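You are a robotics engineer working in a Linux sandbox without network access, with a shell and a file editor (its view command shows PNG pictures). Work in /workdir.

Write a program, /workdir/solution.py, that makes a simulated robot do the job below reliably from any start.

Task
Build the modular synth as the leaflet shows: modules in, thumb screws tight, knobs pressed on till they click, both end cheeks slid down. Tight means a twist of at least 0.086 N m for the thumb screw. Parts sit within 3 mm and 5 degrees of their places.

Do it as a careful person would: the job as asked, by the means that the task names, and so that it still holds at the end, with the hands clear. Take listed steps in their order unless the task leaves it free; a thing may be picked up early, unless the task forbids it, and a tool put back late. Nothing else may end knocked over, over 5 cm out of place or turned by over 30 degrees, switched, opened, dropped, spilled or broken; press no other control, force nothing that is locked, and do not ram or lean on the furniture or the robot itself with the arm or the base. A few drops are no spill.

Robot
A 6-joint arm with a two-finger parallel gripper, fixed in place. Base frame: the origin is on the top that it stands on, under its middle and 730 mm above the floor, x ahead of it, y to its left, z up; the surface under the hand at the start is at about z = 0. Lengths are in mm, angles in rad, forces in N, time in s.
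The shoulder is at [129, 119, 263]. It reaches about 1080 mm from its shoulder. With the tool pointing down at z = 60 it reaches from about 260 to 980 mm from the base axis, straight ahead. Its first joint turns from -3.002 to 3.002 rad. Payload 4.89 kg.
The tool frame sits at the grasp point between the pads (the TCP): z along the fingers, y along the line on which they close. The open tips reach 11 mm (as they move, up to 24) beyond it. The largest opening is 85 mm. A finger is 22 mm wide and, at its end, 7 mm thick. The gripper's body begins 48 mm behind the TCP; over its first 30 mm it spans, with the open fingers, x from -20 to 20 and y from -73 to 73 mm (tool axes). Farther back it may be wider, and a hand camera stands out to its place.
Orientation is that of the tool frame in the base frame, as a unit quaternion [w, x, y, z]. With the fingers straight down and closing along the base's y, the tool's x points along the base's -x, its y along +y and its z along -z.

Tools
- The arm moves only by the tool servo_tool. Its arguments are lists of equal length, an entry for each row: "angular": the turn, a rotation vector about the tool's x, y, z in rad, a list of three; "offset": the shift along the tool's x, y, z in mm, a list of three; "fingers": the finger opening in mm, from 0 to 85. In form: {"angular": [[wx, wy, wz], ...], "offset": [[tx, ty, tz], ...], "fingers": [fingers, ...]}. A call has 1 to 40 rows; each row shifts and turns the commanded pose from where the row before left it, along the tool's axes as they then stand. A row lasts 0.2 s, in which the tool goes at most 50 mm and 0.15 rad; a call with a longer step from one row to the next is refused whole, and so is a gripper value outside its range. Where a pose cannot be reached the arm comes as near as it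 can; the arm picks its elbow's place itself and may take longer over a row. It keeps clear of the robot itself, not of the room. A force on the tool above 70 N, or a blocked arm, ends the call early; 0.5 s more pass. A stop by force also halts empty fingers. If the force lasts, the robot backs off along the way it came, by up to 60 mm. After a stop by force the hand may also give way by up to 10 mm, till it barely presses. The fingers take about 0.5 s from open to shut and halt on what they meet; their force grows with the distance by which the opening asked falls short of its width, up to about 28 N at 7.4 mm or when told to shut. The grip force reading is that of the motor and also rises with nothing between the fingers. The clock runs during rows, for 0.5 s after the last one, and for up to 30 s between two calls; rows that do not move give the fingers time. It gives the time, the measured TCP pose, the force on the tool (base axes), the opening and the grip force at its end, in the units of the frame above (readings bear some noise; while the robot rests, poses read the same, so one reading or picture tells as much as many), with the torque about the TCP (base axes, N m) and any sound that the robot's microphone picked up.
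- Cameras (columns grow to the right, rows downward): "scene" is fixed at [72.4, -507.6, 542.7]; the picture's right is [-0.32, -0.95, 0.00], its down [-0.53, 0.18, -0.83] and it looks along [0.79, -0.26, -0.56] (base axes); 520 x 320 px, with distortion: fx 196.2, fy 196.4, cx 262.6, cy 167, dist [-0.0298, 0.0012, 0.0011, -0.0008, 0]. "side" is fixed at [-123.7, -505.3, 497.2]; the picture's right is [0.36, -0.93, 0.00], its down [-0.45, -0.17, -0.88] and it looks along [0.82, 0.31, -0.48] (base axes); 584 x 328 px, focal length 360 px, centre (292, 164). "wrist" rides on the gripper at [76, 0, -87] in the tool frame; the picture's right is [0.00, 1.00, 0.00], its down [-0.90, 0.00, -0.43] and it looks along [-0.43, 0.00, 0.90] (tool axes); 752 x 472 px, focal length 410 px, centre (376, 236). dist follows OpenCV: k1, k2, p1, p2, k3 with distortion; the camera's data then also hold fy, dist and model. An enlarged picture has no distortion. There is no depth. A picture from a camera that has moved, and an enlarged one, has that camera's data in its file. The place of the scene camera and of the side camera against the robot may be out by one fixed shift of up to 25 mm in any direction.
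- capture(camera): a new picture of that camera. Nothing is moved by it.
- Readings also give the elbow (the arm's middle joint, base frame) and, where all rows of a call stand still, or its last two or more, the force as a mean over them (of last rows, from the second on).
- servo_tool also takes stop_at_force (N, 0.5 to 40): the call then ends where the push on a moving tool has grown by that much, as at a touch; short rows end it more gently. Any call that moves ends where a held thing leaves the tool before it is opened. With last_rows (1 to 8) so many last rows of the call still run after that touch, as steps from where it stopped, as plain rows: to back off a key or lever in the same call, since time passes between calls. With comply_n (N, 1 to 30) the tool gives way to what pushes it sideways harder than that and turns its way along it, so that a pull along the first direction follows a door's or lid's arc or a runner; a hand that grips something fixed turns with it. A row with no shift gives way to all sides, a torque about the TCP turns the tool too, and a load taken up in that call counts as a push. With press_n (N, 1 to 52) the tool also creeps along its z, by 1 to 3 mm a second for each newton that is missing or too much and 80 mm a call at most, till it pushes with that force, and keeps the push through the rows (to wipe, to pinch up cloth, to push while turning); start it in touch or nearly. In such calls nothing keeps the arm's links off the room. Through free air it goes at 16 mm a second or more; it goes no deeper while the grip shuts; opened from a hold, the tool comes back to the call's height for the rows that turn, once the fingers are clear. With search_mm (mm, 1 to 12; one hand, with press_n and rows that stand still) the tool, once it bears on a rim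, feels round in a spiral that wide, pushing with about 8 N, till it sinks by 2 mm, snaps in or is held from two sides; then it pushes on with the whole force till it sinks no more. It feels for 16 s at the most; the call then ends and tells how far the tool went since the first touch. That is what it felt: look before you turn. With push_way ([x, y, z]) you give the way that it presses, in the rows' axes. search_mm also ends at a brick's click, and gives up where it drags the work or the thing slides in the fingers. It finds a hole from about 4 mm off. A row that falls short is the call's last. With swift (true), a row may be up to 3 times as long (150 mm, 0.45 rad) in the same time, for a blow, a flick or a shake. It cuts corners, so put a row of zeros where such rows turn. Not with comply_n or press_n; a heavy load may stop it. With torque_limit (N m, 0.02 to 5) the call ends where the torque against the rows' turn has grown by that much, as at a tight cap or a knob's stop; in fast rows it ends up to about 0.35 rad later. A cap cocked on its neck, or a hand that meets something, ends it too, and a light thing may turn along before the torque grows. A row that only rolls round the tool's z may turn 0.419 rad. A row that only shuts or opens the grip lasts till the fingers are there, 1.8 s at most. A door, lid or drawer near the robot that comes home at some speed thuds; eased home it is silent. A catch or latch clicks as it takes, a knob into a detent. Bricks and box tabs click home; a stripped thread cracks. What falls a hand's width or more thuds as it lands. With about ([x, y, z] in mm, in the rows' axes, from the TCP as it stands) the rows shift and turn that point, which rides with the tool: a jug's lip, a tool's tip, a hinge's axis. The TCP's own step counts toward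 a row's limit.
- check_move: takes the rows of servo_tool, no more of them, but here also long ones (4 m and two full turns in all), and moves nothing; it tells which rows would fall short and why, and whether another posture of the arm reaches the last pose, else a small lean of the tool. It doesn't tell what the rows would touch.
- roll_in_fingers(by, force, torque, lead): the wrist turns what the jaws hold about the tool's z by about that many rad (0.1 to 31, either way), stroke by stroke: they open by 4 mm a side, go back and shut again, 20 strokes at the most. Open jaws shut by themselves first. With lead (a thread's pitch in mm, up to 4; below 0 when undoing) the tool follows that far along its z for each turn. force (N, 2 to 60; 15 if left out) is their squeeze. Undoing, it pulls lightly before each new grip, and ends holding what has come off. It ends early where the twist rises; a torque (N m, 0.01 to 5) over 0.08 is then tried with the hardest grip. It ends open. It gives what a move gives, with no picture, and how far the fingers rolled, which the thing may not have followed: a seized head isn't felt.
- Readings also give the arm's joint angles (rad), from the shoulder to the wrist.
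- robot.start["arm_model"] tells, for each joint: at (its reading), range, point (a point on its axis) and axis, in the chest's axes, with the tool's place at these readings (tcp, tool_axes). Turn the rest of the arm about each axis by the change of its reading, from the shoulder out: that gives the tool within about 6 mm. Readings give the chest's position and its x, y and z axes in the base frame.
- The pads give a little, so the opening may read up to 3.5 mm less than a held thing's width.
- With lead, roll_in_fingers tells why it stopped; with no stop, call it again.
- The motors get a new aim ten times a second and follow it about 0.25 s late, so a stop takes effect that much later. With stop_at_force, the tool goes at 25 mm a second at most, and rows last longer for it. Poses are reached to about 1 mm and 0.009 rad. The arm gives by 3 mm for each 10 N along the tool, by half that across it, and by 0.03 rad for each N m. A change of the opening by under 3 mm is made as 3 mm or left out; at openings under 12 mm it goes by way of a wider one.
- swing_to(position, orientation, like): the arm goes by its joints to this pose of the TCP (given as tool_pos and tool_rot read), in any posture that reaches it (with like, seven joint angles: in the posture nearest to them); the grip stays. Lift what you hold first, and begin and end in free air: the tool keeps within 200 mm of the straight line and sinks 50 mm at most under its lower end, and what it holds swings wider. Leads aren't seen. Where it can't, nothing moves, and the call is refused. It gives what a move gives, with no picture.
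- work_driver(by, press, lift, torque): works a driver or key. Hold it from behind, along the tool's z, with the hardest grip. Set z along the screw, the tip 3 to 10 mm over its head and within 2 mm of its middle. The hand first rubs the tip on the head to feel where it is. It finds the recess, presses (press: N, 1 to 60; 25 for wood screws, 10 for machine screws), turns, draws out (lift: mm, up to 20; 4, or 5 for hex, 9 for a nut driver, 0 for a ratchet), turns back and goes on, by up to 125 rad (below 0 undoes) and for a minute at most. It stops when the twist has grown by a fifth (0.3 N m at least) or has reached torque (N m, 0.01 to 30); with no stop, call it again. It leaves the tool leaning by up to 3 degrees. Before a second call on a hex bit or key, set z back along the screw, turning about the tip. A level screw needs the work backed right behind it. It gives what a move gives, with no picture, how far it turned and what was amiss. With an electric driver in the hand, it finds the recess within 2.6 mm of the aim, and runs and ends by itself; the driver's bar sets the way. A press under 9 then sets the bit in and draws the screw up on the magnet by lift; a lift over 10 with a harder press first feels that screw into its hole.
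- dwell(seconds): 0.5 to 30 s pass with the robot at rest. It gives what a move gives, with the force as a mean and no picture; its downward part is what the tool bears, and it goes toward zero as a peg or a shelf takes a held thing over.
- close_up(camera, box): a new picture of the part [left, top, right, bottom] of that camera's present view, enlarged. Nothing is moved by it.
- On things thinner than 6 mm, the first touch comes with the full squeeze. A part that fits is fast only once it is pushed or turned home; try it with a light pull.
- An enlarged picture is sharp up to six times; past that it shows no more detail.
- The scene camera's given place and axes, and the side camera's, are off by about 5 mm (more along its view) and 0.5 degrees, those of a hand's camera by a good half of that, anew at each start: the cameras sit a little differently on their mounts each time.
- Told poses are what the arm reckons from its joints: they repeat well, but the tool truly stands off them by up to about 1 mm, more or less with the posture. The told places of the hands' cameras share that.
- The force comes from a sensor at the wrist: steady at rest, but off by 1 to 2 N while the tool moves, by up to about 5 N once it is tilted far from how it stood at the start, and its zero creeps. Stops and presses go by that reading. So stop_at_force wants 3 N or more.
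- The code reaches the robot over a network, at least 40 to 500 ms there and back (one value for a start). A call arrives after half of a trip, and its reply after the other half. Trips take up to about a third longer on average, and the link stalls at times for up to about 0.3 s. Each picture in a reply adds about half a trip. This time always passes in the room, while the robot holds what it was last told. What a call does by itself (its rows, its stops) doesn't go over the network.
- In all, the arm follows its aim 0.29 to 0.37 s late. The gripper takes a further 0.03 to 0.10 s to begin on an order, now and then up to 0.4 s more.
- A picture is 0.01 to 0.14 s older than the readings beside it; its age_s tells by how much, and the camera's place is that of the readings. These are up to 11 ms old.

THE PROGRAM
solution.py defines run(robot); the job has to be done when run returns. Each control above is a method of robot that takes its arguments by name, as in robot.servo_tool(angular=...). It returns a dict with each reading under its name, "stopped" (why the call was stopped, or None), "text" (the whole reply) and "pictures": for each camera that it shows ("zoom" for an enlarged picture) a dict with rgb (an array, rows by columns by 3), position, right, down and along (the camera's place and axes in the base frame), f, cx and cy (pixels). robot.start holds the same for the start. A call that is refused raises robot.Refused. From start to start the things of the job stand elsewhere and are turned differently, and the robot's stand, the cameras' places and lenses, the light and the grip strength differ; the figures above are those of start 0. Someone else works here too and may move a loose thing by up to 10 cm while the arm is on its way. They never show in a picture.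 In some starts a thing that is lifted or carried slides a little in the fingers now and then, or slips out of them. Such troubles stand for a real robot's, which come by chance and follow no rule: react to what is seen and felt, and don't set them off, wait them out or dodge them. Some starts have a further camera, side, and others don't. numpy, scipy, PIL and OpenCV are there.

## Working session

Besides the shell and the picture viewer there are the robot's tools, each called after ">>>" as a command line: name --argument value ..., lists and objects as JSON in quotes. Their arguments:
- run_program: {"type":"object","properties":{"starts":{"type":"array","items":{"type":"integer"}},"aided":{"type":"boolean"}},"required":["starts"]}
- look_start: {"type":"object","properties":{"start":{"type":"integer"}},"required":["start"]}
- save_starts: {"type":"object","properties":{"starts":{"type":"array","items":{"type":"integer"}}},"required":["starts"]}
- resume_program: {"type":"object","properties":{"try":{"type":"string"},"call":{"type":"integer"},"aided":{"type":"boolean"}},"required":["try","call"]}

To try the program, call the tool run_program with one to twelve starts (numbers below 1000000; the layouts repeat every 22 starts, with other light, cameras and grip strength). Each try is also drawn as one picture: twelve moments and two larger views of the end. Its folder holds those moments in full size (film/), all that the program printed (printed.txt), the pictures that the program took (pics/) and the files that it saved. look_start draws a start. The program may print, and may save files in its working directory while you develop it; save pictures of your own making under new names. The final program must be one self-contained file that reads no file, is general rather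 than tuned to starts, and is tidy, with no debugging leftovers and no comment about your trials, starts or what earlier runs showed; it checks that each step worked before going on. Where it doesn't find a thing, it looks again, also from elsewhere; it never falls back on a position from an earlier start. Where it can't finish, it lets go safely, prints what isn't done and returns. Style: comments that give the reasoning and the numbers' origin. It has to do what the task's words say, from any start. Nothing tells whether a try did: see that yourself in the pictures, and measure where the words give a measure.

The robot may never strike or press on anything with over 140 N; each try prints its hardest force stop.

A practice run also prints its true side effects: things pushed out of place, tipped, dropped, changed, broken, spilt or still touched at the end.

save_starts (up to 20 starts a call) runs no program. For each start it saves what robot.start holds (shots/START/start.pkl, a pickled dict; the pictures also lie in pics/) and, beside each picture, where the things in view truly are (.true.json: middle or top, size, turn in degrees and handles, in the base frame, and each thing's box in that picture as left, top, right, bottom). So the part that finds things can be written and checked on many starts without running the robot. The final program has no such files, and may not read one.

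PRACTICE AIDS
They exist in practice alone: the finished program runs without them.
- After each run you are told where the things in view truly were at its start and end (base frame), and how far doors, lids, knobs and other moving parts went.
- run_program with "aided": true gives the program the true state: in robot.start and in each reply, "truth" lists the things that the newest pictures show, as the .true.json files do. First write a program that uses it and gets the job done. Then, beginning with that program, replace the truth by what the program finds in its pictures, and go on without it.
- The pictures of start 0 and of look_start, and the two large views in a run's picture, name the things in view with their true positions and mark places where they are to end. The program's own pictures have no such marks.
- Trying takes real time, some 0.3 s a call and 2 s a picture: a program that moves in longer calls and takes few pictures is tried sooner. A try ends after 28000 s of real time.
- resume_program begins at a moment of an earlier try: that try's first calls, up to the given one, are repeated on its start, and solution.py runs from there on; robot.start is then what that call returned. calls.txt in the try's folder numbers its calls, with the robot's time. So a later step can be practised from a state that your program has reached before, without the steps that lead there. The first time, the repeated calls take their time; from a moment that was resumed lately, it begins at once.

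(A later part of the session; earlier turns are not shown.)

```bash
cd /workdir && cat src/60_arm.py; sed -n 1,270p src/70_job.py
```

```text
# ------------------------------------------------------------------------------------------------
# The arm: moves, the gripper and the wrist camera
# ------------------------------------------------------------------------------------------------

class Arm:
    def __init__(self, robot):
        self.robot, self.reading, self.lens = robot, robot.start, Lens()
        # Rows count from the commanded pose, which the arm only follows in steps of 1 mm and
        # 0.009 rad. Keeping track of it stops those steps from adding up.
        self.aimed, self.opening = self.tool, min(self.width, 85.0)
        # What the fingers hold, as a thing in the tool frame, and how wide it was when they closed.
        self.held, self.held_width = None, 0.0
        self.heard = []
        first = Picture(robot.start["pictures"]["wrist"], self.lens, self.tool, self.width)
        self.camera_in_tool, self.optics = inverse(self.tool) @ first.told, (first.size, first.focal)

    @property
    def tool(self):
        w, x, y, z = self.reading["tool_rot"]
        return pose(Rotation.from_quat([x, y, z, w]).as_matrix(), self.reading["tool_pos"])

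    @property
    def joints(self):
        return np.delete(self.reading["joint angles"], 2)

    @property
    def width(self):
        return self.reading["gripper_width"]

    @property
    def carried(self):
        return self.held.at(self.tool @ self.held.frame)

    def call(self, name, aimed=None, **arguments):
        try:
            self.reading = getattr(self.robot, name)(**arguments)
        except self.robot.Refused as refusal:
            raise Trouble(f"{name} was refused: {refusal}") from refusal
        arrived = aimed is not None and not self.reading["stopped"] and "out of reach" not in self.reading["text"]
        # The arm stands within half a step of its commanded pose; any more is an error of the tracking.
        ahead = inverse(self.tool) @ aimed if arrived else pose()
        offset, angular = ahead[:3, 3].clip(-0.6, 0.6), turn_between(pose(), ahead).clip(-0.005, 0.005)
        self.aimed = self.tool @ shift(offset) @ turn(angular)
        self.heard += [row for row in self.reading["text"].splitlines() if row.startswith("heard")]
        # Even a module's panel or a screw's shank would keep the fingers 2 mm apart.
        if self.held is not None and self.width < 1.2:
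            name, self.held = self.held.name, None
            raise Lost(f"the {name} left the fingers")
        return self.reading["stopped"]

    def follow(self, poses, touch=None):
        """Go through the poses. With touch, stop where the push grows by that many N and say if it did."""
        poses = [self.aimed, *poses]
        for first in range(0, len(poses) - 1, 40):
            pairs = list(zip(poses[first:first + 40], poses[first + 1:]))
            stopped = self.call(
                "servo_tool", pairs[-1][1], angular=[turn_between(*pair).tolist() for pair in pairs],
                offset=[(inverse(here) @ there)[:3, 3].tolist() for here, there in pairs],
                fingers=[float(self.opening)] * len(pairs), **({"stop_at_force": touch} if touch else {}))
            if stopped and touch:
                return True
            if stopped:
                raise Blocked(f"a move was stopped: {stopped}")
        if distance(self.tool, poses[-1]) > 12:
            self.aimed = self.tool
            raise Blocked("a move fell short")
        return False

    def along(self, *goals, step=20.0, touch=None):
        """Go in straight lines through the goals, by step mm a row."""
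        legs = zip([self.aimed, *goals], goals)
        return self.follow([row for leg in legs for row in straight(*leg, step)] + [goals[-1]], touch)

    def rise(self, height, step=20.0):
        self.along(shift(height * Z) @ self.aimed, step=step)

    def set_fingers(self, opening):
        self.opening = opening
        self.follow([self.aimed] * 3)

    def picture(self, *things, margin=10.0):
        """A new wrist picture: the whole view, or enlarged so that things and a margin round them fill it."""
        if things:
            size, focal = self.optics
            into = inverse(self.tool @ self.camera_in_tool @ self.lens.error)
            local = np.vstack([apply(into @ thing.frame, thing.shape.points) for thing in things])
            depth = np.maximum(local[:, 2:], 30)
            low, high = (np.clip(pick(size / 2 + focal * (local[:, :2] + side * margin) / depth, axis=0), 0, size)
                         for pick, side in ((np.min, -1), (np.max, 1)))
            # Enlarging shows more detail up to six times.
            half = size / 2 * max(((high - low) / size).max(), 1 / 5.5)
            middle = np.clip((low + high) / 2, half, size - half)
            corners = np.rint(np.r_[middle - half, middle + half]).astype(int).tolist()
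            data = self.robot.close_up(camera="wrist", box=corners)["pictures"]["zoom"]
        else:
            data = self.robot.capture(camera="wrist")["pictures"]["wrist"]
        return Picture(data, self.lens, self.tool, self.width, self.held and self.carried)


# ------------------------------------------------------------------------------------------------
# The job
# ------------------------------------------------------------------------------------------------

class Seat:
    """Where a part ends, in the skiff's frame.

    host is the seat of the module that the part goes into, if any. way lists the points (outward, up)
    by which it goes there: at the first it is about to meet what it fits into, and at the last the
    fingers let go.
    """

    def __init__(self, label, name, shape, frame, host, way):
        self.label, self.name, self.shape, self.frame, self.host, self.way = label, name, shape, frame, host, way


def list_seats():
    """The leaflet's steps in their order."""
    panel = RAIL_TOP + PANEL_THICK
    # A module's can has to pass between the rails, beside pins that end 59 mm up.
    modules = [Seat(f"{name} module", name, MODULE, flat(x, 0, 0, MODULE_SEATED), None,
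                    [(0, 59 - MODULE_SEATED), (0, 0)]) for name, x in zip(MODULES, BAYS)]
    # A tight screw's collar lies on the panel. It stands by itself once its tip is 2 mm into the rail.
    screws = [Seat(f"thumb screw of the {module.name}", "screw", SCREW, flat(x, HOLE_Y, 0, panel - 10), module,
                   [(0, 10), (0, 5.5)]) for module, x in zip(modules, BAYS)]
    # A knob clicks home just above the nut, 11.5 mm down the shaft.
    knobs = [Seat(f"{row} {name}", name, KNOB, flat(x, y, 0, panel + 3.5), module, [(0, 11.5), (0, 4)])
             for name, module, x in zip(KNOBS, modules, BAYS) for row, y in (("rear", SHAFT_Y), ("front", -SHAFT_Y))]
    # A cheek keeps off the rails' ends until the dovetail's tapered top is in its slot, and ends on the
    # floor plate. The inner finger cannot follow it below the panels.
    cheeks = [Seat(f"{end} cheek", "cheek", CHEEK, flat(side * (RAIL_END + CHEEK_HALF + 0.3), 0, yaw, FLOOR_TOP), None,
                   [(1.5, panel - FLOOR_TOP), (1.5, 40), (0, 35), (0, 9)])
              for end, side, yaw in (("left", -1, np.pi), ("right", 1, 0))]
    return modules + screws + knobs + cheeks


# Camera places (x, y, z, yaw, pitch) for an overview: two rows along the table, above the leaflet's
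# top, and two views across it.
STATIONS = ((250, -130, 480, 0, 0.2), (430, -130, 480, 0, 0.2), (610, -130, 480, 0, 0.2), (790, -100, 410, 0, -0.1),
            (830, -200, 400, -1.3, 0), (750, -400, 410, 0, -0.1), (600, -400, 480, 0, 0.2), (420, -400, 480, 0, 0.2),
            (240, -400, 480, 0, 0.2), (400, -130, 480, -1.8, 0.1))
# Each new overview is shifted and turned (x, y, yaw), so that it sees what was hidden before.
DETOURS = ((0, 0, 0), (-50, 50, -0.3), (25, -25, -0.5), (-20, 20, 0.25))
# Views (yaw, pitch, distance) that differ enough to tell the camera's error from the skiff's place.
SKIFF_VIEWS = ((-2.2, 0.1, 280), (-0.9, -0.45, 300), (-0.2, 0.45, 400), (0.9, 0, 240), (2.2, 0.1, 280))

# Where a part lands beside its hole, the aim is shifted by each of these in turn (mm towards the camera,
# and across). A picture tells least about the distance along its line of sight.
PROBES = ((0, 0), (0.5, 0), (-0.8, 0), (1.5, 0), (0, 1), (0, -1), (2.5, 0), (-1.8, 0), (1, 1), (1, -1), (3.5, 0),
          (-2.8, 0))

# A screw's tip feels for the panel this far along the rail from its hole.
BESIDE = 7.0

# Mishaps come singly, so a step that has failed this often will not work.
ATTEMPTS = 12

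# The wrist's force reading is off by up to 2 N while it moves, so a touch is twice that.
TOUCH = 4.0
# The task asks for 0.086 N m; the wrist's reading of it wavers by about 0.02.
TIGHT, PITCH = 0.11, 0.7


class Builder:
    def __init__(self, robot):
        self.arm, self.world = Arm(robot), World(Kinematics(robot.start))
        self.seats, self.finished = list_seats(), []
        self.surveys, self.is_calibrated, self.has_skiff = 0, False, False

    # ---- moving and looking ----

    def travel(self, goal, opening=None):
        arm = self.arm
        if opening is not None and arm.held is None:
            arm.opening = opening
        width = arm.held_width if arm.held else arm.opening
        # Still rows give the fingers time to narrow, and at the end they let the arm, which lags by a
        # third of a second, come to rest before a picture.
        narrowing = [arm.aimed] * 3 if arm.width > width + 10 else []
        try:
            arm.follow(narrowing + self.world.route(arm.aimed, arm.joints, goal, width, arm.held) + [goal])
        except Blocked:
            self.world.barred.append(goal)
            raise

    def pictures_from(self, poses, *things):
        """Pictures from those of the poses that the arm can get to."""
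        pictures = []
        for tool in poses:
            if self.world.spare(tool, 85, self.world.things(), self.arm.held) >= 10:
                self.travel(tool, 85.0)
                pictures.append(self.arm.picture(*things, margin=25))
        if len(pictures) < 3:
            raise Trouble("there are too few places to look from")
        return pictures

    def find_view(self, thing, liking, nearest=250):
        """Go to the free place that shows a thing best, and whose line of sight is liked most."""
        for away in nearest * np.array([1, 1.3, 1.7]):
            views = list(self.world.views(thing, away))
            if views:
                return self.travel(max(views, key=lambda view: view[2] + liking(view[1]))[0], 85.0)
        raise Trouble(f"there is no place to look at the {thing.name} from")

    def look_at(self, thing, liking=lambda sight: 0.0, nearest=250):
        self.find_view(thing, liking, nearest)
        return self.arm.picture(thing, margin=14)

    def look_from_both_sides(self, thing, across, slant, nearest=250):
        return [self.look_at(thing, lambda sight: min(side * sight @ across, slant), nearest) for side in (-1, 1)]

    # ---- finding ----

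    def survey(self):
        """Find the room, the skiff and all loose parts anew."""
        arm, world = self.arm, self.world
        x, y, aside = DETOURS[self.surveys % len(DETOURS)]
        self.surveys += 1
        if world.room is None:
            arm.rise(max(380 - arm.tool[2, 3], 0), 40)
        pictures = self.pictures_from(shift(np.add(place, (x, y, 0))) @ downward(yaw + aside, pitch) @ shift(-CAMERA_AT)
                                      for *place, yaw, pitch in STATIONS)
        if not self.is_calibrated:
            arm.lens.error = pose()
            # Most of the middle of the work space is bare table.
            tints = [picture.sample(level(0, 5)[40:85, 25:85], picture.tints) for picture in pictures]
            arm.lens.table = np.nanmedian(tints, axis=(0, 1, 2))
        if not self.has_skiff or support(world.assembly, pictures, world.around_assembly()) < SURE:
            self.locate_skiff(pictures)
        survey = Survey(pictures)
        room = Room(survey)
        fixed = [world.skiff, *map(world.seated, world.filled)]
        for thing in fixed:
            survey.strike(thing)
        wanted = world.wanted(self.seats)
        if arm.held:
            wanted.remove(arm.held.name)
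        world.strip, world.loose = find_parts(survey, wanted, [room.leaflet, *fixed])
        room.note_clutter(survey)
        world.room = room
        if world.modules == len(BAYS):
            world.loose[:0] = find_strays(pictures, wanted[:1], world.skiff, world.things())

    def locate_skiff(self, overview):
        """Find the skiff and which way round it stands, and on first sight calibrate the camera on it."""
        arm, world = self.arm, self.world
        survey, self.has_skiff = Survey(overview), False
        room = Room(survey)
        skiff = find_skiff(survey, skiff_with(world.modules))
        survey.strike(skiff)
        room.note_clutter(survey)
        world.room, world.skiff, world.strip, world.loose = room, Thing("skiff", SKIFF, skiff.frame), None, []
        top = apply(skiff.frame, RAIL_TOP * Z)
        outward = np.arctan2(top[1], top[0] - 60) - 0.25
        views = [aimed_at(top, outward + yaw, pitch, away) for yaw, pitch, away in SKIFF_VIEWS]
        pictures = self.pictures_from(views, skiff)
        ends = [fit_resting(end, pictures, [], reach=12) for end in (skiff, turned_round(skiff))]
        if not self.is_calibrated:
            ends = [calibrate(arm.lens, ends[0], pictures)]
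            ends.append(turned_round(ends[0]))
        skiff = max(ends, key=lambda end: evidence(end, pictures, []) if world.modules else hole_depth(end, pictures))
        if not self.is_calibrated:
            skiff = calibrate(arm.lens, skiff, pictures + overview)
        # The bare skiff's edges are all sharp, and bear it out by about 0.9.
        if support(skiff, pictures, []) < (SURE if world.modules else 0.6):
            raise Lost("what looked like the skiff is something else")
        world.skiff, self.is_calibrated, self.has_skiff = world.skiff.at(skiff.frame), True, True

    def inspect(self, part):
        """Look closely at a loose part: is it there, is it what it seemed, and which way round is it?"""
        world, name = self.world, part.name
        others = world.things(but=part)
        if part.shape is CHEEK:
            # The slot shows in a slanting view of a broad face, and the other face is plain.
            pictures = self.look_from_both_sides(part, part.frame[:3, 0], 0.6)
        else:
            pictures = [self.look_at(part)]
        worth, seen = 1.0, part
        if part.shape.flanks:
            # A round thing may have rolled a little.
            middles = part.bulk, colour_middle(name, part.bulk, pictures[0])
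            worth, seen = best(find_small(name, x, y, pictures, others) for x, y, _ in middles)
        if seen.shape is MODULE and seen.stage > 0:
            seen = any_rest(seen, pictures, others)
        if seen.shape is KNOB and seen.stage == 1:
            # Only a look along a knob on its side tells which end has the bore.
            pictures = [self.look_at(seen, lambda sight: abs(sight @ seen.frame[:3, 2]))]
        if worth >= SURE and seen.shape is not SCREW:
            worth, seen = either_end(seen, pictures, others)
        if worth < SURE:
            part.name = "clutter"
            return False
        part.name, part.shape, part.frame = seen.name, seen.shape, seen.frame
        return seen.name == name

    def candidates(self, name):
        """The loose parts that a close look bears out as the kind wanted, the likeliest first.

        There are no more of them than empty seats; any further likeness belongs to something else.
        """
        parts = (part for part in list(self.world.loose) if part.name == name and self.inspect(part))
        return itertools.islice(parts, self.world.wanted(self.seats).count(name))

    # ---- picking up and putting down ----

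    def fetch(self, seat):
        """End up holding a part for the seat, in a grasp that can put it there."""
        place = self.world.place_of(seat)
        # At worst another part is moved out of the way, and this one is set down at every stage of RESTS.
        for _ in range(6):
            blocked = []
            for part in self.candidates(seat.name):
                grasp = self.world.direct_grasp(part, place)
                if grasp:
                    return self.take(part, grasp)
                if self.bring_nearer(part):
                    break
                blocked.append(part)
            else:
                blockers = (other for part in blocked for other in self.world.blockers(part, place))
                if not any(self.inspect(other) and self.bring_nearer(other) for other in blockers):
                    break
        self.world.barred.clear()
        if blocked:
            # The last stretch to a part goes by touch, so a cramped one is worth a try with less room.
            self.world.caution = 0.4
        raise Lost(f"no {seat.name} was found that the hand can get at")

    def bring_nearer(self, part):
        """Move a part to a free place from which it can be taken to its seat. False if there is no way."""
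        seat = next((seat for seat in self.seats if seat.name == part.name and seat not in self.world.filled), None)
        plan = seat and self.world.relay(part, self.world.place_of(seat))
        if plan:
            self.take(part, plan[0])
            self.put_down([plan[1]])
        return bool(plan)

    def take(self, part, grasp):
        arm, world = self.arm, self.world
        self.travel(grasp.hover, grasp.opening)
        pictures, others = [arm.picture(part)], world.things(but=part)
        seen = fit_resting(part, pictures, others, reach=4)
        if merit(seen, pictures, others) < FAINT:
            raise Lost(f"the {part.name} is no longer where it was")
        correction = seen.frame @ inverse(part.frame)
        tool, part.frame = correction @ grasp.tool, seen.frame
        touched = arm.along(between(correction @ grasp.hover, tool, 0.5), tool, step=5, touch=TOUCH)
        if touched and distance(arm.tool, tool) > 2.5:
            self.back_out(grasp, f"the hand met something on its way to the {part.name}")
        arm.set_fingers(0.0)
        # A part that lies askew or has toppled may turn between the pads, and only needs to be held.
        low, high = (7, grasp.width + 9) if grasp.askew or part.stage else (grasp.width - 2.5, grasp.width + 2.5)
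        if not low < arm.width < high:
            self.back_out(grasp, f"the fingers closed to {arm.width:.0f} mm on the {part.name}, not {grasp.width:.0f}")
        world.loose.remove(part)
        arm.held, arm.held_width = grasp.held, min(arm.width, grasp.width)
        arm.along(shift(UNSEAT * Z) @ tool, correction @ grasp.lifted, step=12)

    def back_out(self, grasp, reason):
        """Give up a grasp, and see to it that the next one is different."""
        self.world.barred.append(grasp.tool)
        self.arm.set_fingers(grasp.opening)
        self.arm.along(grasp.hover)
        raise Lost(reason)

    def measure_held(self, picture):
        arm = self.arm
        worth, seen = fit_held(arm.carried, picture.of_carried(), apply(arm.tool, (tip_depth(arm.held_width) - 6) * Z))
```

```bash
cd /workdir && sed -n 270,540p src/70_job.py; cat dev_tail.py; cat build.py
```

```text
        worth, seen = fit_held(arm.carried, picture.of_carried(), apply(arm.tool, (tip_depth(arm.held_width) - 6) * Z))
        if worth < SURE:
            raise Trouble(f"the {seen.name} does not sit in the fingers as it should")
        arm.held = seen.at(inverse(arm.tool) @ seen.frame)

    def let_go(self):
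        arm = self.arm
        part, arm.held = arm.carried, None
        arm.set_fingers(arm.held_width + LET_GO)
        arm.rise(70, 12)
        return part

    def put_down(self, places):
        """Set what is held on the table, in the first of the places that the hand can get to."""
        arm, world = self.arm, self.world
        for place in places:
            for tool in world.ways_to(place, arm.held, arm.held_width, world.things())[:1]:
                self.travel(shift(30 * Z) @ tool)
                arm.along(shift(-4 * Z) @ tool, step=2, touch=TOUCH)
                world.loose.insert(0, self.let_go().at(place.frame))
                return
        raise Trouble(f"there is no place to put the {arm.held.name} down")

    # ---- building ----

    def refit(self, seat, picture):
        """Refit the skiff, and the module that a seat belongs to."""
        world = self.world
        others = world.around_assembly()
        seen = fit(world.assembly, [picture], others, [[4, 0, 0, 0, 0, 0], [0, 4, 0, 0, 0, 0], [0, 0, 0, 0, 0, 0.02]],
                   world.seated(seat).middle, reach=4)
        if support(seen, [picture], others) < SURE:
            raise Lost("the skiff is no longer where it was")
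        world.skiff = world.skiff.at(seen.frame)
        if seat.host:
            module = fit_resting(world.seated(seat.host), [picture], world.things(but=seat.host), reach=1.5)
            world.offsets[seat.host] = inverse(world.skiff.frame) @ module.frame @ inverse(seat.host.frame)

    def measure_skiff(self, seat):
        """Measure a seat and what the hand holds in one picture, so that they share its errors."""
        arm = self.arm
        picture = arm.picture(self.world.seated(seat.host or seat), *[arm.carried] if arm.held else [], margin=15)
        if arm.held:
            self.measure_held(picture)
        self.refit(seat, picture)

    def measure_hole(self, seat):
        """Where a screw's hole shows, from where it was thought to be, while the tip rests beside it.

        The camera sees a held screw at a flat slant, at which height and distance cannot be told apart.
        With the tip and the hole in one plane, a picture gives the step between them all the same.
        """
        arm, world = self.arm, self.world
        picture = arm.picture(arm.carried, margin=12)
        self.measure_held(picture)
        module, tip = world.seated(seat.host), arm.carried.frame[:3, 3]
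        sight, above = tip - picture.eye, apply(inverse(module.frame), tip)[2] - PANEL_TOP
        if abs(above) > 3.5:
            raise Trouble(f"the screw's tip met something {above:.0f} mm above the panel")
        guess = module.at(shift(above * sight / sight[2]) @ module.frame)
        seen = fit(guess, [picture], world.things(but=seat.host), [[2, 0, 0, 0, 0, 0], [0, 2, 0, 0, 0, 0]], reach=2)
        return seen.middle - module.middle

    def aim(self, seat, offset, near=None):
        """The tool pose, turned like the present one, that has the held part at an offset from its seat."""
        arm, frame = self.arm, self.world.seated(seat).frame @ shift(offset)
        if seat.shape.flanks:
            frame = frame @ turn(yaw_of(inverse(frame) @ (arm.aimed if near is None else near) @ arm.held.frame) * Z)
        return frame @ inverse(arm.held.frame)

    def lower(self, seat, miss):
        """Try to lower the held part into its seat. If it lands on something else, lift it off again."""
        arm, ((outward, meets), *_, (_, last)) = self.arm, seat.way
        arm.along(self.aim(seat, (outward, 0, meets + 5)), step=10, touch=2 * TOUCH)
        self.measure_skiff(seat)
        # A part that ends on something is sent 2 mm farther, so that the touch tells when it is there.
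        way = [(outward, meets + 3), *seat.way[:-1], (0, last or -2)]
        stops = [self.aim(seat, (x + miss[0], miss[1], z)) for x, z in way]
        arm.along(stops[0], step=4)
        arm.along(*stops[1:], step=1.5, touch=2.5 * TOUCH)
        self.measure_held(arm.picture(arm.carried))
        height = (inverse(self.world.seated(seat).frame) @ arm.carried.frame)[2, 3]
        if height > last + 2.5:
            arm.rise(meets + 5 - height, 4)
        return height <= last + 2.5

    def thread(self, seat, miss):
        """Try to stand the held screw in its hole. If it lands on the rim, lift it off again."""
        arm, ((_, meets), (_, last)) = self.arm, seat.way
        arm.along(self.aim(seat, (BESIDE, 0, meets + 5)), step=10, touch=2 * TOUCH)
        if not arm.along(self.aim(seat, (BESIDE, 0, meets - 7)), step=1.5, touch=TOUCH):
            raise Trouble("the screw's tip does not find the panel")
        error, panel = shift(self.measure_hole(seat)), arm.carried.frame[2, 3]
        arm.along(shift(3 * Z) @ arm.aimed, error @ self.aim(seat, (*miss, meets + 3)), step=4)
        arm.along(error @ self.aim(seat, (*miss, last - 1)), step=1.5, touch=1.5 * TOUCH)
        # On the rim of the rail's hole, the tip gets up to 3.2 mm under the panel's top.
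        depth = panel - arm.carried.frame[2, 3]
        if depth < 3.9:
            arm.rise(depth + 5, 4)
        return depth >= 3.9

    def insert(self, seat):
        """Bring the held part into its seat and let go."""
        arm, world = self.arm, self.world
        ways = world.ways_to(world.place_of(seat), arm.held, arm.held_width, world.things())
        if not ways:
            raise Trouble(f"the {seat.name} cannot be put in as it is held")
        outward, meets = seat.way[0]
        self.travel(self.aim(seat, (outward, 0, meets + 40), ways[0]))
        self.measure_skiff(seat)
        attempt = self.thread if seat.shape is SCREW else self.lower
        x, y, _ = apply(inverse(world.seated(seat).frame) @ arm.tool, CAMERA_AT)
        if not any(attempt(seat, turn(np.arctan2(y, x) * Z)[:2, :2] @ miss) for miss in PROBES):
            raise Trouble(f"the {seat.label} does not go in")
        self.let_go()
        world.filled.append(seat)

    def measure_seated(self, seat):
        """How far above its seat a part is. Raises Lost if it is not there."""
        world = self.world
        self.find_view(world.seated(seat), lambda sight: min(np.hypot(*sight[:2]), 0.7))
        pictures = [self.arm.picture(world.seated(seat.host or seat), margin=25)]
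        if seat.host:
            self.refit(seat, pictures[0])
        part, others, rise = world.seated(seat), world.things(but=seat), seat.way[-1][1] / 2
        seen = fit(part.at(shift(rise * Z) @ part.frame), pictures, others,
                   [[0, 0, rise + 3, 0, 0, 0], [0.5, 0, 0, 0, 0, 0], [0, 0.5, 0, 0, 0, 0]], reach=rise + 3)
        if merit(seen, pictures, others) < FAINT:
            world.filled.remove(seat)
            raise Lost(f"the {seat.label} is not in its place")
        return seen.frame[2, 3] - part.frame[2, 3]

    def hand_over(self, point, opening, rise, yaws):
        """Bring the fingertips, pointing down, to rise mm above a point. Returns their pose at the point."""
        world, things = self.world, self.world.things()
        poses = [shift(point) @ downward(yaw, pitch) @ shift(-tip_depth(opening) * Z)
                 for pitch in (0, -0.15, -0.3) for yaw in yaws]
        free = [tool for tool in poses
                if world.spare_along([shift(up * Z) @ tool for up in (3, 15, rise)], opening, things) >= 0]
        if not free:
            raise Trouble("the hand cannot get at the skiff from above")
        tool = min(free, key=lambda tool: abs(world.kinematics.solve(tool)[5]) + 100 * (1 + tool[2, 2]))
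        self.travel(shift(rise * Z) @ tool, opening)
        return tool

    def tighten(self, seat, height):
        """Turn a screw by its head until the twist has risen to TIGHT."""
        arm, world = self.arm, self.world
        # The tips stay 4 mm above the panel when the screw is down.
        grip = apply(world.seated(seat).frame, (0, 0, 14.5 + height))
        tool = self.hand_over(grip, 28.0, 45, yaw_of(world.skiff.frame) + np.arange(8) * np.pi / 4)
        before = world.seated(seat).frame
        self.measure_skiff(seat)
        tool = shift(world.seated(seat).frame[:3, 3] - before[:3, 3]) @ tool
        if arm.along(shift(20 * Z) @ tool, tool, step=4, touch=TOUCH):
            raise Trouble(f"the hand met something on its way to the {seat.label}")
        stopped = None
        for _ in range(6):
            stopped = stopped or arm.call("roll_in_fingers", by=25, force=15, torque=TIGHT, lead=PITCH)
        arm.opening = arm.width
        arm.rise(60, 15)
        if "torque asked" not in (stopped or ""):
            raise Trouble(f"the {seat.label} did not come tight: {stopped}")

    def press(self, seat, height, force):
        """Push a part down with the closed fingertips."""
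        arm, world = self.arm, self.world
        top = apply(world.seated(seat).frame, (0, 0, seat.shape.high[2]))
        tool = self.hand_over(top + max(height, 0) * Z, 0.0, 30, yaw_of(world.skiff.frame) + np.arange(4) * np.pi / 2)
        arm.along(shift(4 * Z) @ tool, step=8, touch=TOUCH)
        # The arm gives by 0.3 mm for each newton.
        arm.along(shift(-(max(height, 0) + 0.3 * force + 4) * Z) @ tool, step=1.5, touch=force)
        arm.along(shift(40 * Z) @ tool, step=15)

    def finish(self, seat, sounds):
        """Do what a part needs after it is let go, and check that it is home."""
        arm = self.arm
        height = self.measure_seated(seat)
        for force in (22, 28, 34):
            if seat.shape is SCREW:
                self.tighten(seat, height)
            elif seat.shape is KNOB or height > 1.5:
                self.press(seat, height, force)
            else:
                return
            height = self.measure_seated(seat)
            if height < 1.5 and (seat.shape is not KNOB or any("snap" in sound for sound in arm.heard[sounds:])):
                return
        raise Trouble(f"the {seat.label} is not home: it stands {height:.1f} mm high")

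    def withdraw(self):
        """Back off upward from wherever a step broke off. No plan is needed for the way just come."""
        arm = self.arm
        with contextlib.suppress(Trouble):
            # A grasp that broke off half done is undone first, or the part would drop later on.
            if arm.held is None and arm.opening < arm.width - 3:
                arm.set_fingers(arm.width + LET_GO)
            arm.along(shift(np.clip(200 - arm.tool[2, 3], 0, 70) * Z) @ arm.aimed, step=5, touch=3 * TOUCH)

    def unburden(self, seat):
        """Set down what is held, if possible so that it can be taken straight to its seat again."""
        part, world = self.arm.carried, self.world
        stopovers = world.stopovers(part.shape, RESTS[part.shape][0][0], world.free_spots(None))
        good = (stopover for stopover in stopovers if world.leads_on(part, world.place_of(seat), stopover))
        self.put_down(itertools.chain(good, world.last_resorts(part)))

    def build(self, seat):
        """One step of the leaflet. After a mishap, everything is looked for anew."""
        arm, world, sounds, trouble = self.arm, self.world, len(self.arm.heard), None
        for _ in range(ATTEMPTS):
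            try:
                if trouble or not self.has_skiff:
                    self.survey()
                # A fresh grasp is the cure for a part that sits badly in the fingers.
                if arm.held and not isinstance(trouble, Lost):
                    self.unburden(seat)
                if seat not in world.filled:
                    if arm.held is None:
                        self.fetch(seat)
                    sounds = len(arm.heard)
                    self.insert(seat)
                self.finish(seat, sounds)
                self.finished.append(seat)
                world.barred, world.caution = [], 1.0
                return
            except Trouble as latest:
                trouble = latest
                print(f"{seat.label}: {trouble}")
                self.withdraw()
        raise Trouble(f"giving up on the {seat.label}")

    def review(self):
        """Look over the whole synth, and name each seat whose part does not show in it."""
        world = self.world
        pictures = self.look_from_both_sides(world.assembly, world.skiff.frame[:3, 1], 0.3, 330)
        for seat in self.seats:
            part, others = world.seated(seat), world.things(but=seat)
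            if max(support(fit_resting(part, [picture], others, 2), [picture], others) for picture in pictures) < SURE:
                yield seat

    def work(self):
        for seat in self.seats:
            self.build(seat)
        for seat in self.review():
            self.finished.remove(seat)
            self.build(seat)

    def leave(self):
        """End with empty hands, clear of the work."""
        if self.arm.held:
            self.put_down(self.world.last_resorts(self.arm.carried))
        self.travel(HUB, 85.0)


def run(robot):
    builder = Builder(robot)
    for stage in (builder.work, builder.leave):
        try:
            stage()
        except Trouble as trouble:
            print(trouble)
    left = [seat.label for seat in builder.seats if seat not in builder.finished]
    print("Not done: " + ", ".join(left) if left else "The synth is built.")


# ======================= DEV HARNESS (not in the final program) =======================
import pickle, io, base64, time, traceback, zlib
np.set_printoptions(precision=1, suppress=True, linewidth=200)
_SH = dict(SKIFF=SKIFF, MODULE=MODULE, CHEEK=CHEEK, SCREW=SCREW, KNOB=KNOB, STRIP=STRIP, LEAFLET=LEAFLET, **{f'sk{i}': skiff_with(i) for i in range(5)})
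_D = dict(calls=0, pics=0, depth=0, t=0., events=[], truth=None, b=None)
_F = open('log.txt', 'w')
def _log(*a): print(f"{_D['calls']:4d} p{_D['pics']:<3d} {_D['t']:6.0f} " + ' ' * _D['depth'], *a, file=_F, flush=True)
def _enc(o):
    b = _D['b']
    if isinstance(o, Thing): return ('T', o.name, next((k for k, v in _SH.items() if v is o.shape), None), o.frame)
    if isinstance(o, Seat): return ('S', b.seats.index(o))
    if isinstance(o, Picture): return ('P', o.index, o.tool, o.opening_, [_enc(t) for t in o.blinds[1:]])
    if isinstance(o, (list, tuple)): return [_enc(x) for x in o]
    return o
def _dec(o, b):
    if isinstance(o, tuple) and o[0] == 'T': return Thing(o[1], _SH.get(o[2], SKIFF), o[3])
    if isinstance(o, tuple) and o[0] == 'S': return b.seats[o[1]]
    if isinstance(o, list): return [_dec(x, b) for x in o]
    return o
def _snap(b):
    w = b.world
    return dict(lens=dict(b.arm.lens.__dict__), held=_enc(b.arm.held), held_width=b.arm.held_width, opening=b.arm.opening, surveys=b.surveys, finished=_enc(b.finished), cam=b.arm.camera_in_tool, focal=b.arm.optics,
                room=w.room and {k: _enc(v) for k, v in w.room.__dict__.items()}, offsets=[(_enc(k), v) for k, v in w.offsets.items()], kin=dict(w.kinematics.__dict__),
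                world={k: _enc(getattr(w, k)) for k in ('skiff', 'strip', 'loose', 'filled')})
def _restore(b, s):
    w = b.world; b.arm.lens.__dict__.update(s['lens']); b.arm.held = _dec(s['held'], b); b.arm.held_width = s['held_width']; b.arm.opening = s['opening']; b.surveys = s['surveys']; b.is_calibrated = b.has_skiff = True; b.finished = _dec(s['finished'], b)
    b.arm.camera_in_tool = s['cam']; b.arm.optics = s['focal']; w.kinematics.__dict__.update(s['kin'])
    if s['room']: w.room = Room.__new__(Room); w.room.__dict__.update({k: _dec(v, b) for k, v in s['room'].items()})
    for k, v in s['offsets']: w.offsets[_dec(k, b)] = v
    for k, v in s['world'].items(): setattr(w, k, _dec(v, b))
def _say(o):
    if isinstance(o, Thing):
        f = o.frame; return f"<{o.name} {o.middle} yaw {yaw_of(f) / DEG:.1f} z{np.round(f[:3, 2], 2).tolist()}>" if abs(f[2, 2]) < .9999 else f"<{o.name} {o.middle} yaw {yaw_of(f) / DEG:.1f}>"
    if isinstance(o, Seat): return o.label
    if isinstance(o, tuple) and len(o) == 2: return str(o)
    if isinstance(o, Grasp): return f"grasp(tilt {np.arccos(min(1, -o.tool[2, 2])) / DEG:.0f} w{o.width} o{o.opening} askew {o.askew})"
    if isinstance(o, (float, np.floating)): return f"{o:.2f}"
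    if isinstance(o, (bool, int, str)) or o is None: return str(o)
    return '.'
_TR = {}; _REAL = collections.Counter()
def _odd(T):
    for t in T or []:
        k = (t['name'], tuple(np.round(np.array(t['centre']) / 6)))
        tl = t.get('tilt') or 0
        if k not in _TR and (8 < tl if 'screw' not in t['name'] else 8 < tl < 80 or tl > 100): _log('ODD', t['name'], t['centre'], t['yaw'], tl)
        _TR[k] = 1
class _Proxy:
    def __init__(s, r): s._r = r; s.start = r.start; s.Refused = r.Refused
    def __getattr__(s, n):
        def f(**k):
            w0 = time.time(); r = getattr(s._r, n)(**k); _REAL[n] += time.time() - w0; _D['calls'] += 1; _D['t'] = r.get('t', _D['t'])
            if r.get('pictures'): _D['pics'] += 1; _D['truth'] = r.get('truth'); _odd(r.get('truth'))
            else:
                extra = [l for l in r['text'].splitlines() if l.startswith(('heard', 'fingers rolled', 'out of reach'))]
                _log(f"~{n[:5]} n{len(k.get('fingers', []))} f{k.get('stop_at_force', '')} -> {r['tool_pos']} w{r['gripper_width']} F{r['force']}", (r['stopped'] or '')[:70], *extra)
            return r
        return f
_pinit = Picture.__init__
def _pi(s, data, lens, tool, opening, *a): _pinit(s, data, lens, tool, opening, *a); s.index = _D['pics']; s.opening_ = opening
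Picture.__init__ = _pi
def _wrap(cls, name):
    f = getattr(cls, name)
    def g(s, *a, **k):
        if name in ('build', 'insert', 'finish', 'take') and _D['b']:
            open(f"state_{_D['calls']:04d}_{name}.pkl", 'wb').write(zlib.compress(pickle.dumps(_snap(_D['b'])))) if name == 'build' else None
        _log(name, *map(_say, a)); _D['depth'] += 1; t0 = time.process_time()
        try:
            r = f(s, *a, **k)
            if name == 'survey':
                _log('lens', s.arm.lens.error[:3, 3], 'skiff', _say(s.world.skiff), 'far', s.world.room.far, 'leaflet', s.world.room.leaflet.frame[:2, 3]); _log('loose', ' '.join(f"{p.name}{np.round(p.middle[:2]).astype(int).tolist()}{'s%d' % p.stage if p.stage else ''}" for p in s.world.loose))
            if name == 'measure_held': _log('held', s.arm.held.frame[:3, 3], np.round(s.arm.held.frame[:3, 2], 3).tolist(), _say(s.arm.carried), _true(s.arm.carried))
            if name == 'refit': _log('skiff', _say(s.world.skiff), 'seat', _say(s.world.seated(a[0])))
            if name == 'measure_hole': _log('hole', r)
            if name in ('thread', 'lower'): _log('->', r, 'height', f"{(inverse(s.world.seated(a[0]).frame) @ s.arm.carried.frame)[2, 3]:.1f}")
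            if name == 'inspect': _log('->', r, _say(a[0]), _true(a[0]))
            if name == 'measure_seated': _log('->', _say(r), _true(s.world.seated(a[0])))
            return r
        except Trouble as e:
            if not hasattr(e, 'seen'): e.seen = 1; _log('!!!', type(e).__name__, e)
            raise
        finally: _D['depth'] -= 1
    setattr(cls, name, g)
def _true(th):
    T = [t for t in _D['truth'] or [] if th.name in t['name']]
    if not T: return ''
    t = min(T, key=lambda t: np.linalg.norm(np.array(t['centre']) - th.middle)); return f"TRUE {t['centre']} yaw {t['yaw']} tilt {t.get('tilt')}"
for _n in _WRAP:
    if hasattr(Builder, _n): _wrap(Builder, _n)
def _spy(name):
    f = globals()[name]
    def g(thing, pictures, others):
        r = f(thing, pictures, others); who = traceback.extract_stack(limit=2)[0].name
        if hasattr(Builder, who) and 1:
            _log(f"{name} {r:.2f} in {who}"); _D['events'].append((who, name, r, _enc(thing), _enc(pictures), _enc(others), dict(pictures[0].lens.__dict__)))
        return r
    globals()[name] = g
_spy('support'); _spy('merit')
_bo = best_of
def best_of(guesses, pictures, others, *a, **k):
    r = _bo(guesses, pictures, others, *a, **k)
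    if len(pictures) < 4: _log(f"best_of {r[0]:.2f} {r[1].name}"); _D['events'].append(('inspect', 'merit', r[0], _enc(r[1]), _enc(pictures), _enc(others), dict(pictures[0].lens.__dict__)))
    return r
_fh = fit_held
def fit_held(thing, picture, pads):
    r = _fh(thing, picture, pads); _log(f"fit_held {r[0]:.2f} moved {distance(r[1].frame, thing.frame):.1f} {np.linalg.norm(turn_between(r[1].frame, thing.frame)) / DEG:.1f}deg"); _D['events'].append(('held', 'support', r[0], _enc(r[1]), _enc([picture]), [], dict(picture.lens.__dict__))); return r
_ee = either_end
def either_end(part, pictures, others):
    r = _ee(part, pictures, others); _log(f"either_end {r[0]:.2f} {_say(r[1])} stage {r[1].stage}"); _D['events'].append(('either', 'merit', r[0], _enc(r[1]), _enc(pictures), _enc(others), dict(pictures[0].lens.__dict__))); return r
_binit = Builder.__init__
def _bi(s, robot):
    if _STATE:
        st = pickle.loads(zlib.decompress(base64.b64decode(_STATE))); robot.start = dict(robot.start, **pickle.loads(base64.b64decode(_START)))
    _binit(s, robot); _D['b'] = s
    if _STATE: _restore(s, st)
    if _ONLY: s.seats[:] = s.seats[:_ONLY]
Builder.__init__ = _bi
_build = Builder.build
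def _b2(s, seat, *a):
    if _STATE and seat in s.finished and not _D.get('begun'): return
    _D['begun'] = 1
    return _build(s, seat, *a)
Builder.build = _b2
_run = run
def run(robot):
    t0 = time.time()
    try: _run(_Proxy(robot))
    except Exception: _log(traceback.format_exc()); print(traceback.format_exc()[-900:])
    finally:
        pickle.dump(_D['events'], open('events.pkl', 'wb')); print(f"calls {_D['calls']} pics {_D['pics']} t {_D['t']:.0f} real {time.time() - t0:.0f} cpu {time.process_time():.0f} from {time.strftime('%H:%M', time.gmtime(t0))}"); _log({k: round(v) for k, v in _REAL.items()})
"""build.py [final | only=N | state=path]"""
import sys,glob,base64,pickle,re
src=''.join(open(f).read() for f in sorted(glob.glob('/workdir/src/*.py')))
a=dict(x.split('=') if '=' in x else (x,1) for x in sys.argv[1:])
if 'final' not in a:
    st=start=None
    if 'state' in a:
        st=base64.b64encode(open(a['state'],'rb').read()).decode()
        s=pickle.load(open('/workdir/shots/0/start.pkl','rb')); w=dict(s['pictures']['wrist']); import numpy as np; w['rgb']=w['rgb'][:2,:2]
        start=base64.b64encode(pickle.dumps(dict(arm_model=s['arm_model'],pictures={'wrist':w}))).decode()
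    names=[n for n in re.findall(r'    def (\w+)\(',src[src.index('class Builder'):]) if n not in ('__init__','travel','aim','pictures_from','look_at','look_from_both_sides','candidates','at','review','work','find_view')]
    src+=f"\n_STATE={st!r}\n_START={start!r}\n_ONLY={int(a.get('only',0))}\n_WRAP={names!r}\n"+open('/workdir/dev_tail.py').read()
open('/workdir/solution.py','w').write(src); compile(src,'s','exec')
```

```bash
cd /workdir && cat ed.py; echo ----; cat t46.py; echo ----; cat dv.py; echo ----; cat rs.py; echo ---; cat t34.py; echo ---; cat t16.py; ls runs
```

```text
def sub(f,a,b,n=1):
    f='/workdir/src/'+f; s=open(f).read(); assert a in s,(f,a); open(f,'w').write(s.replace(a,b,n))
def cut(f,a,b,new):
    f='/workdir/src/'+f; s=open(f).read(); i=s.index(a); j=s.index(b,i) if b else len(s); open(f,'w').write(s[:i]+new+s[j:])
G,SH,FI,SU,PL,AR,JO='10_geometry.py','20_shapes.py','30_fit.py','40_survey.py','50_plan.py','60_arm.py','70_job.py'
----
from dv import *
import re
for run in sys.argv[1:]:
    R=Run(run); t=open(R.d+'/log.txt').read(); o=[]
    for w,r,th,P,O in R.events(who=['measure_seated']):
        if th.shape not in (MODULE,CHEEK): continue
        m=re.search(r' p%d .*  -> (-?[\d.]+) TRUE \[[^,]*,[^,]*, ([\d.]+)\]'%P[0].index,t)
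        if not m: continue
        h=float(m[1]); true=float(m[2])-(50 if th.shape is MODULE else 35); part=th.at(shift(-h*Z)@th.frame); rise=0 if th.shape is MODULE else 4.5
        if run.endswith('60') and h>3: 
            sk=next(x for x in O if x.name=='skiff'); part=min((th.at(sk.frame@flat(x,0,0,MODULE_SEATED)) for x in BAYS),key=lambda g:distance(g.frame,th.frame))
        seen=fit(part.at(shift(rise*Z)@part.frame),P,O,[[0,0,rise+3,0,0,0],[2.5,0,0,0,0,0],[0,2.5,0,0,0,0],[0,0,0,0,0,.01]],reach=rise+3)
        print(run[-7:],th.name[:3],P[0].index,'true',true,'old',h,'new',round(seen.frame[2,3]-part.frame[2,3],2),'lat',round(np.linalg.norm((seen.frame-part.frame)[:2,3]),1),'m',round(r,2),round(merit(seen,P,O),2),flush=True)
----
import glob,pickle,time,sys
exec(''.join(open(f).read() for f in sorted(glob.glob('/workdir/src/*.py'))))
np.set_printoptions(precision=2,suppress=True,linewidth=200)
def load(s):
    m,tr,log=pickle.load(open(f'/workdir/data/log{s}.pkl','rb')); mount=Lens(); seen=[]
    for l in log:
        if l['name'][0]!='g':
            l['P']=Picture(l['pic'],mount,l['tool'],l['w']); l['P'].rgb=l['pic']['rgb']
    for l in log[:8]:
        for t in l['truth']:
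            if true_thing(t) and not any(t['name']==o['name'] and t['centre']==o['centre'] for o in seen): seen.append(t)
    return mount,log,seen
def true_thing(t):
    n=t['name']; x,y,z=t['centre']; yaw=t['yaw']*DEG
    if 'skiff' in n: return Thing('skiff',SKIFF,flat(x,y,yaw))
    if 'module' in n: return Thing(n.split()[0],MODULE,flat(x,y,yaw,26. if z>45 else 0))
    if 'cheek' in n: return Thing('cheek',CHEEK,flat(x,y,yaw))
    if 'knob' in n: return Thing(n,KNOB,flat(x,y,0,0 if z<12 else z-8.5))
    if 'screw' in n: return Thing('screw',SCREW,flat(x,y,0,z-12) if z>12 else flat(x,y,yaw,8)@turn(np.pi/2*Y)@shift(-12*Z))
def overlay(P,things,others=(),k=2,crop=True):
    im=cv2.resize(P.rgb[...,::-1].copy(),None,fx=k,fy=k,interpolation=cv2.INTER_CUBIC); allp=[]
    for th in things:
        tr=Trace(th,P,others,1.)
        if not len(tr.points): continue
        pl,w=tr.nearest(np.zeros(len(tr.points)),2*tr.noise)
        for p,ww in zip(P.project(tr.points)-.5,w):
            q=(p+.5)*k-.5; allp.append(q); cv2.circle(im,(int(q[0]*16),int(q[1]*16)),20,(0,255,0) if ww>.4 else (255,0,255),-1,cv2.LINE_AA,4)
    if crop and allp:
        a=np.maximum(np.min(allp,0)-25,0).astype(int); b=(np.max(allp,0)+25).astype(int); im=im[a[1]:b[1],a[0]:b[0]]
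    return im
def sheet(ims,n,w,h,out='/workdir/v/a.png'):
    M=np.zeros((h*((len(ims)+n-1)//n),w*n,3),np.uint8)
    for i,im in enumerate(ims):
        s=min(w/im.shape[1],h/im.shape[0]); im=cv2.resize(im,(max(1,int(im.shape[1]*s)),max(1,int(im.shape[0]*s))),interpolation=cv2.INTER_AREA)
        M[i//n*h:i//n*h+im.shape[0],i%n*w:i%n*w+im.shape[1]]=im
    cv2.imwrite(out,M)
def err(m): return np.r_[m.error[:3,3],Rotation.from_matrix(m.error[:3,:3]).as_rotvec()/DEG]
import json,os
SHP=dict(SKIFF=SKIFF, MODULE=MODULE, CHEEK=CHEEK, SCREW=SCREW, KNOB=KNOB, STRIP=STRIP, LEAFLET=LEAFLET, **{f'sk{i}': skiff_with(i) for i in range(5)})
class Run:
    def __init__(s,d):
        s.d=d if '/' in d else 'runs/'+d; s.files=[f for f in sorted(glob.glob(s.d+'/pics/*.png'),key=lambda f:int(os.path.basename(f).split('_')[0])) if not os.path.basename(f).startswith('000_')]
        s.ev=pickle.load(open(s.d+'/events.pkl','rb')); s.lens=Lens()
        import re; n=int(re.findall(r'^ *\d+ p(\d+)',open(s.d+'/log.txt').read(),re.M)[-1]); s.files=s.files[max(len(s.files)-n,0):]
    def dec(s,o):
        if isinstance(o,tuple) and o[0]=='T': return Thing(o[1],SHP.get(o[2]),o[3])
        if isinstance(o,tuple) and o[0]=='P':
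            f=s.files[o[1]-1]; j=json.load(open(f[:-3]+'json')); j['rgb']=cv2.imread(f)[...,::-1].copy()
            P=Picture(j,s.lens,o[2],o[3],*s.dec(o[4])); P.rgb=j['rgb']; P.index=o[1]; return P
        if isinstance(o,list): return [s.dec(x) for x in o]
        return o
    def events(s,who=None,name=None,pics=None):
        for w,kind,r,th,P,O,lens in s.ev:
            if (who and w not in who) or (name and not any(n in th[1] for n in name.split(','))) or (pics and P[-1][1] not in pics): continue
            s.lens.__dict__.update(lens); yield w,r,s.dec(th),s.dec(P),s.dec(O)
def label(im,t,h=300):
    im=cv2.resize(im,None,fx=h/im.shape[0],fy=h/im.shape[0],interpolation=cv2.INTER_AREA) if im.shape[0]>h else im.copy()
    cv2.putText(im,t,(3,16),0,.5,(0,0,0),3); cv2.putText(im,t,(3,16),0,.5,(255,255,255),1); return im
----
"""restore a Builder offline from a state file"""
from dv import *
import zlib,types
def dec(o,b):
    if isinstance(o,tuple) and o[0]=='T': return Thing(o[1],SHP.get(o[2],SKIFF),o[3])
    if isinstance(o,tuple) and o[0]=='S': return b.seats[o[1]]
    if isinstance(o,list): return [dec(x,b) for x in o]
    return o
def restore(path):
    s=pickle.loads(zlib.decompress(open(path,'rb').read())); b=Builder.__new__(Builder); b.seats=list_seats()
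    k=Kinematics.__new__(Kinematics); k.__dict__.update(s['kin']); w=b.world=World(k)
    w.room=Room.__new__(Room); w.room.__dict__.update({k:dec(v,b) for k,v in s['room'].items()})
    for k,v in s['offsets']: w.offsets[dec(k,b)]=v
    for k,v in s['world'].items(): setattr(w,k,dec(v,b))
    b.lens=Lens(); b.lens.__dict__.update(s['lens']); return b
---
# whole survey offline on the first pictures of a run
from t16 import *
from rs import restore
for run in sys.argv[1:]:
    R,P=next(surveys(run)); W=restore(sorted(glob.glob(R.d+'/state_*'))[1]).world; t0=time.time()
    S=Survey(P); room=Room(S); S.strike(W.skiff); strip,parts=find_parts(S,[s.name for s in list_seats()],[room.leaflet,W.skiff]); room.note_clutter(S)
    print(run,room.leaflet.frame[:2,3],W.room.leaflet.frame[:2,3],len(parts),collections.Counter(p.name[:3] for p in parts).most_common(),f'{time.time()-t0:.0f}s')
    for w,r,th,P,O in itertools.islice(R.events(who=['either']),2): print(round(r,2),round(either_end(th,P,O)[0],2))
    for w,r,th,P,O in itertools.islice(R.events(who=['held']),2): print(round(r,2),round(fit_held(th,P[0],apply(P[0].tool,15*Z))[0],2))
---
# leaflet fits in stored surveys
from dv import *
import zlib
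def surveys(run):
    R=Run(run); st=pickle.loads(zlib.decompress(open(sorted(glob.glob(R.d+'/state_*'))[1],'rb').read())); R.lens.__dict__.update(st['lens']); P=[]
    for f in R.files[:10]:
        if 'zoom' in f: break
        j=json.load(open(f[:-3]+'json')); j['rgb']=cv2.imread(f)[...,::-1].copy(); p=Picture(j,R.lens,np.eye(4),85); p=Picture(j,R.lens,p.told@inverse(st['cam']),85); p.rgb=j['rgb']; P.append(p)
    yield R,P
    for w,r,th,P,O in R.events(who=['survey']):
        yield R,P
def alt(survey,room):
    pics=[]
    for p,w in zip(survey.pictures,survey.wood):
        q=copy.copy(p); q.shades=cv2.GaussianBlur(np.dstack([w]*3)*0.3,(0,0),.7); pics.append(q)
    out=[]
    for dx in (-30,0,30):
        g=room.leaflet.at(shift((dx,-8,0))@room.leaflet.frame); f=fit(g,pics,[],[[40,0,0,0,0,0],[0,20,0,0,0,0]],reach=30); out.append((support(f,pics,[]),f))
    return max(out,key=lambda p:p[0])
if __name__=='__main__':
  for run in sys.argv[1:]:
    o=[]
    for R,P in itertools.islice(surveys(run),4):
        S=Survey(P); room=Room(S); s,f=alt(S,room); o.append(f"{room.side:.0f} {room.leaflet.frame[:2,3].round()}->{f.frame[:2,3].round()} {s:.2f}")
    print(run,' | '.join(o),flush=True)
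003_start0
004_start0
005_start0
006_start0
007_start0
008_start0
009_start0
010_start0
010_start1
010_start2
011_start10
011_start11
011_start12
011_start3
011_start4
011_start5
011_start6
011_start7
011_start8
011_start9
012_start0
013_start0
014_start0
015_start0
016_start0
017_start0
018_start0
019_start0
020_start0
021_start0
022_start13
022_start14
022_start15
022_start16
022_start17
022_start18
022_start19
022_start20
023_start1
023_start10
023_start11
023_start12
023_start2
023_start3
023_start4
023_start5
023_start6
023_start7
023_start8
023_start9
024_start27
024_start28
024_start35
024_start36
024_start37
024_start38
024_start39
024_start40
024_start41
024_start42
024_start43
024_start44
025_start43
026_start40
027_start45
027_start46
027_start47
027_start48
027_start49
027_start50
027_start51
027_start52
027_start53
027_start54
027_start55
027_start56
028_start50
029_start57
029_start58
029_start59
029_start60
029_start61
029_start62
029_start63
029_start64
029_start65
029_start66
029_start67
029_start68
```

```bash
cd /workdir && grep -n '!!!\|ODD' runs/029_start60/log.txt | head -20; grep -n 'measure_seated' -A3 runs/029_start60/log.txt | grep -- '->.*TRUE' | head -20
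```

```text
184: 103 p36     256    !!! Trouble the envelope module is not home: it stands 3.4 mm high
236: 144 p50     362    !!! Trouble the envelope module is not home: it stands 3.3 mm high
287: 183 p63     464    !!! Trouble the envelope module is not home: it stands 3.4 mm high
339: 224 p77     568    !!! Trouble the envelope module is not home: it stands 3.2 mm high
391: 265 p91     673    !!! Trouble the envelope module is not home: it stands 3.4 mm high
443: 306 p105    777    !!! Trouble the envelope module is not home: it stands 3.4 mm high
494: 345 p118    878    !!! Trouble the envelope module is not home: it stands 3.4 mm high
541: 383 p131    977     !!! Blocked a move fell short
593: 424 p145   1082    !!! Trouble the envelope module is not home: it stands 3.6 mm high
645: 465 p159   1185    !!! Trouble the envelope module is not home: it stands 3.5 mm high
691: 501 p171   1282     !!! Blocked a move fell short
743: 542 p185   1386    !!! Trouble the envelope module is not home: it stands 3.6 mm high
746: 543 p185   1389   !!! Trouble giving up on the envelope module
65-  49 p21     126     -> 0.39 TRUE [642.0, -124.0, 50.0] yaw -102.0 tilt 0
109-  67 p27     168     -> -0.03 TRUE [631.0, -174.0, 50.0] yaw -101.0 tilt 0
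153-  85 p33     212     -> 3.28 TRUE [622.0, -226.0, 50.0] yaw -101.0 tilt 0
163-  91 p34     226     -> 3.46 TRUE [622.0, -226.0, 50.0] yaw -101.0 tilt 0
173-  97 p35     241     -> 3.33 TRUE [622.0, -226.0, 50.0] yaw -101.0 tilt 0
183- 103 p36     256     -> 3.44 TRUE [622.0, -226.0, 50.0] yaw -101.0 tilt 0
205- 126 p47     318     -> 3.64 TRUE [622.0, -226.0, 50.0] yaw -101.0 tilt 0
215- 132 p48     332     -> 3.67 TRUE [622.0, -226.0, 50.0] yaw -101.0 tilt 0
225- 138 p49     347     -> 3.43 TRUE [622.0, -226.0, 50.0] yaw -101.0 tilt 0
235- 144 p50     362     -> 3.28 TRUE [622.0, -226.0, 50.0] yaw -101.0 tilt 0
256- 165 p60     420     -> 3.26 TRUE [622.0, -226.0, 50.0] yaw -101.0 tilt 0
266- 171 p61     434     -> 3.59 TRUE [622.0, -226.0, 50.0] yaw -101.0 tilt 0
276- 177 p62     449     -> 3.65 TRUE [622.0, -226.0, 50.0] yaw -101.0 tilt 0
286- 183 p63     464     -> 3.39 TRUE [622.0, -226.0, 50.0] yaw -101.0 tilt 0
308- 206 p74     525     -> 3.42 TRUE [622.0, -226.0, 50.0] yaw -101.0 tilt 0
318- 212 p75     539     -> 3.33 TRUE [622.0, -226.0, 50.0] yaw -101.0 tilt 0
328- 218 p76     553     -> 3.26 TRUE [622.0, -226.0, 50.0] yaw -101.0 tilt 0
338- 224 p77     568     -> 3.18 TRUE [622.0, -226.0, 50.0] yaw -101.0 tilt 0
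360- 247 p88     629     -> 3.43 TRUE [622.0, -226.0, 50.0] yaw -101.0 tilt 0
370- 253 p89     644     -> 3.64 TRUE [622.0, -226.0, 50.0] yaw -101.0 tilt 0
```

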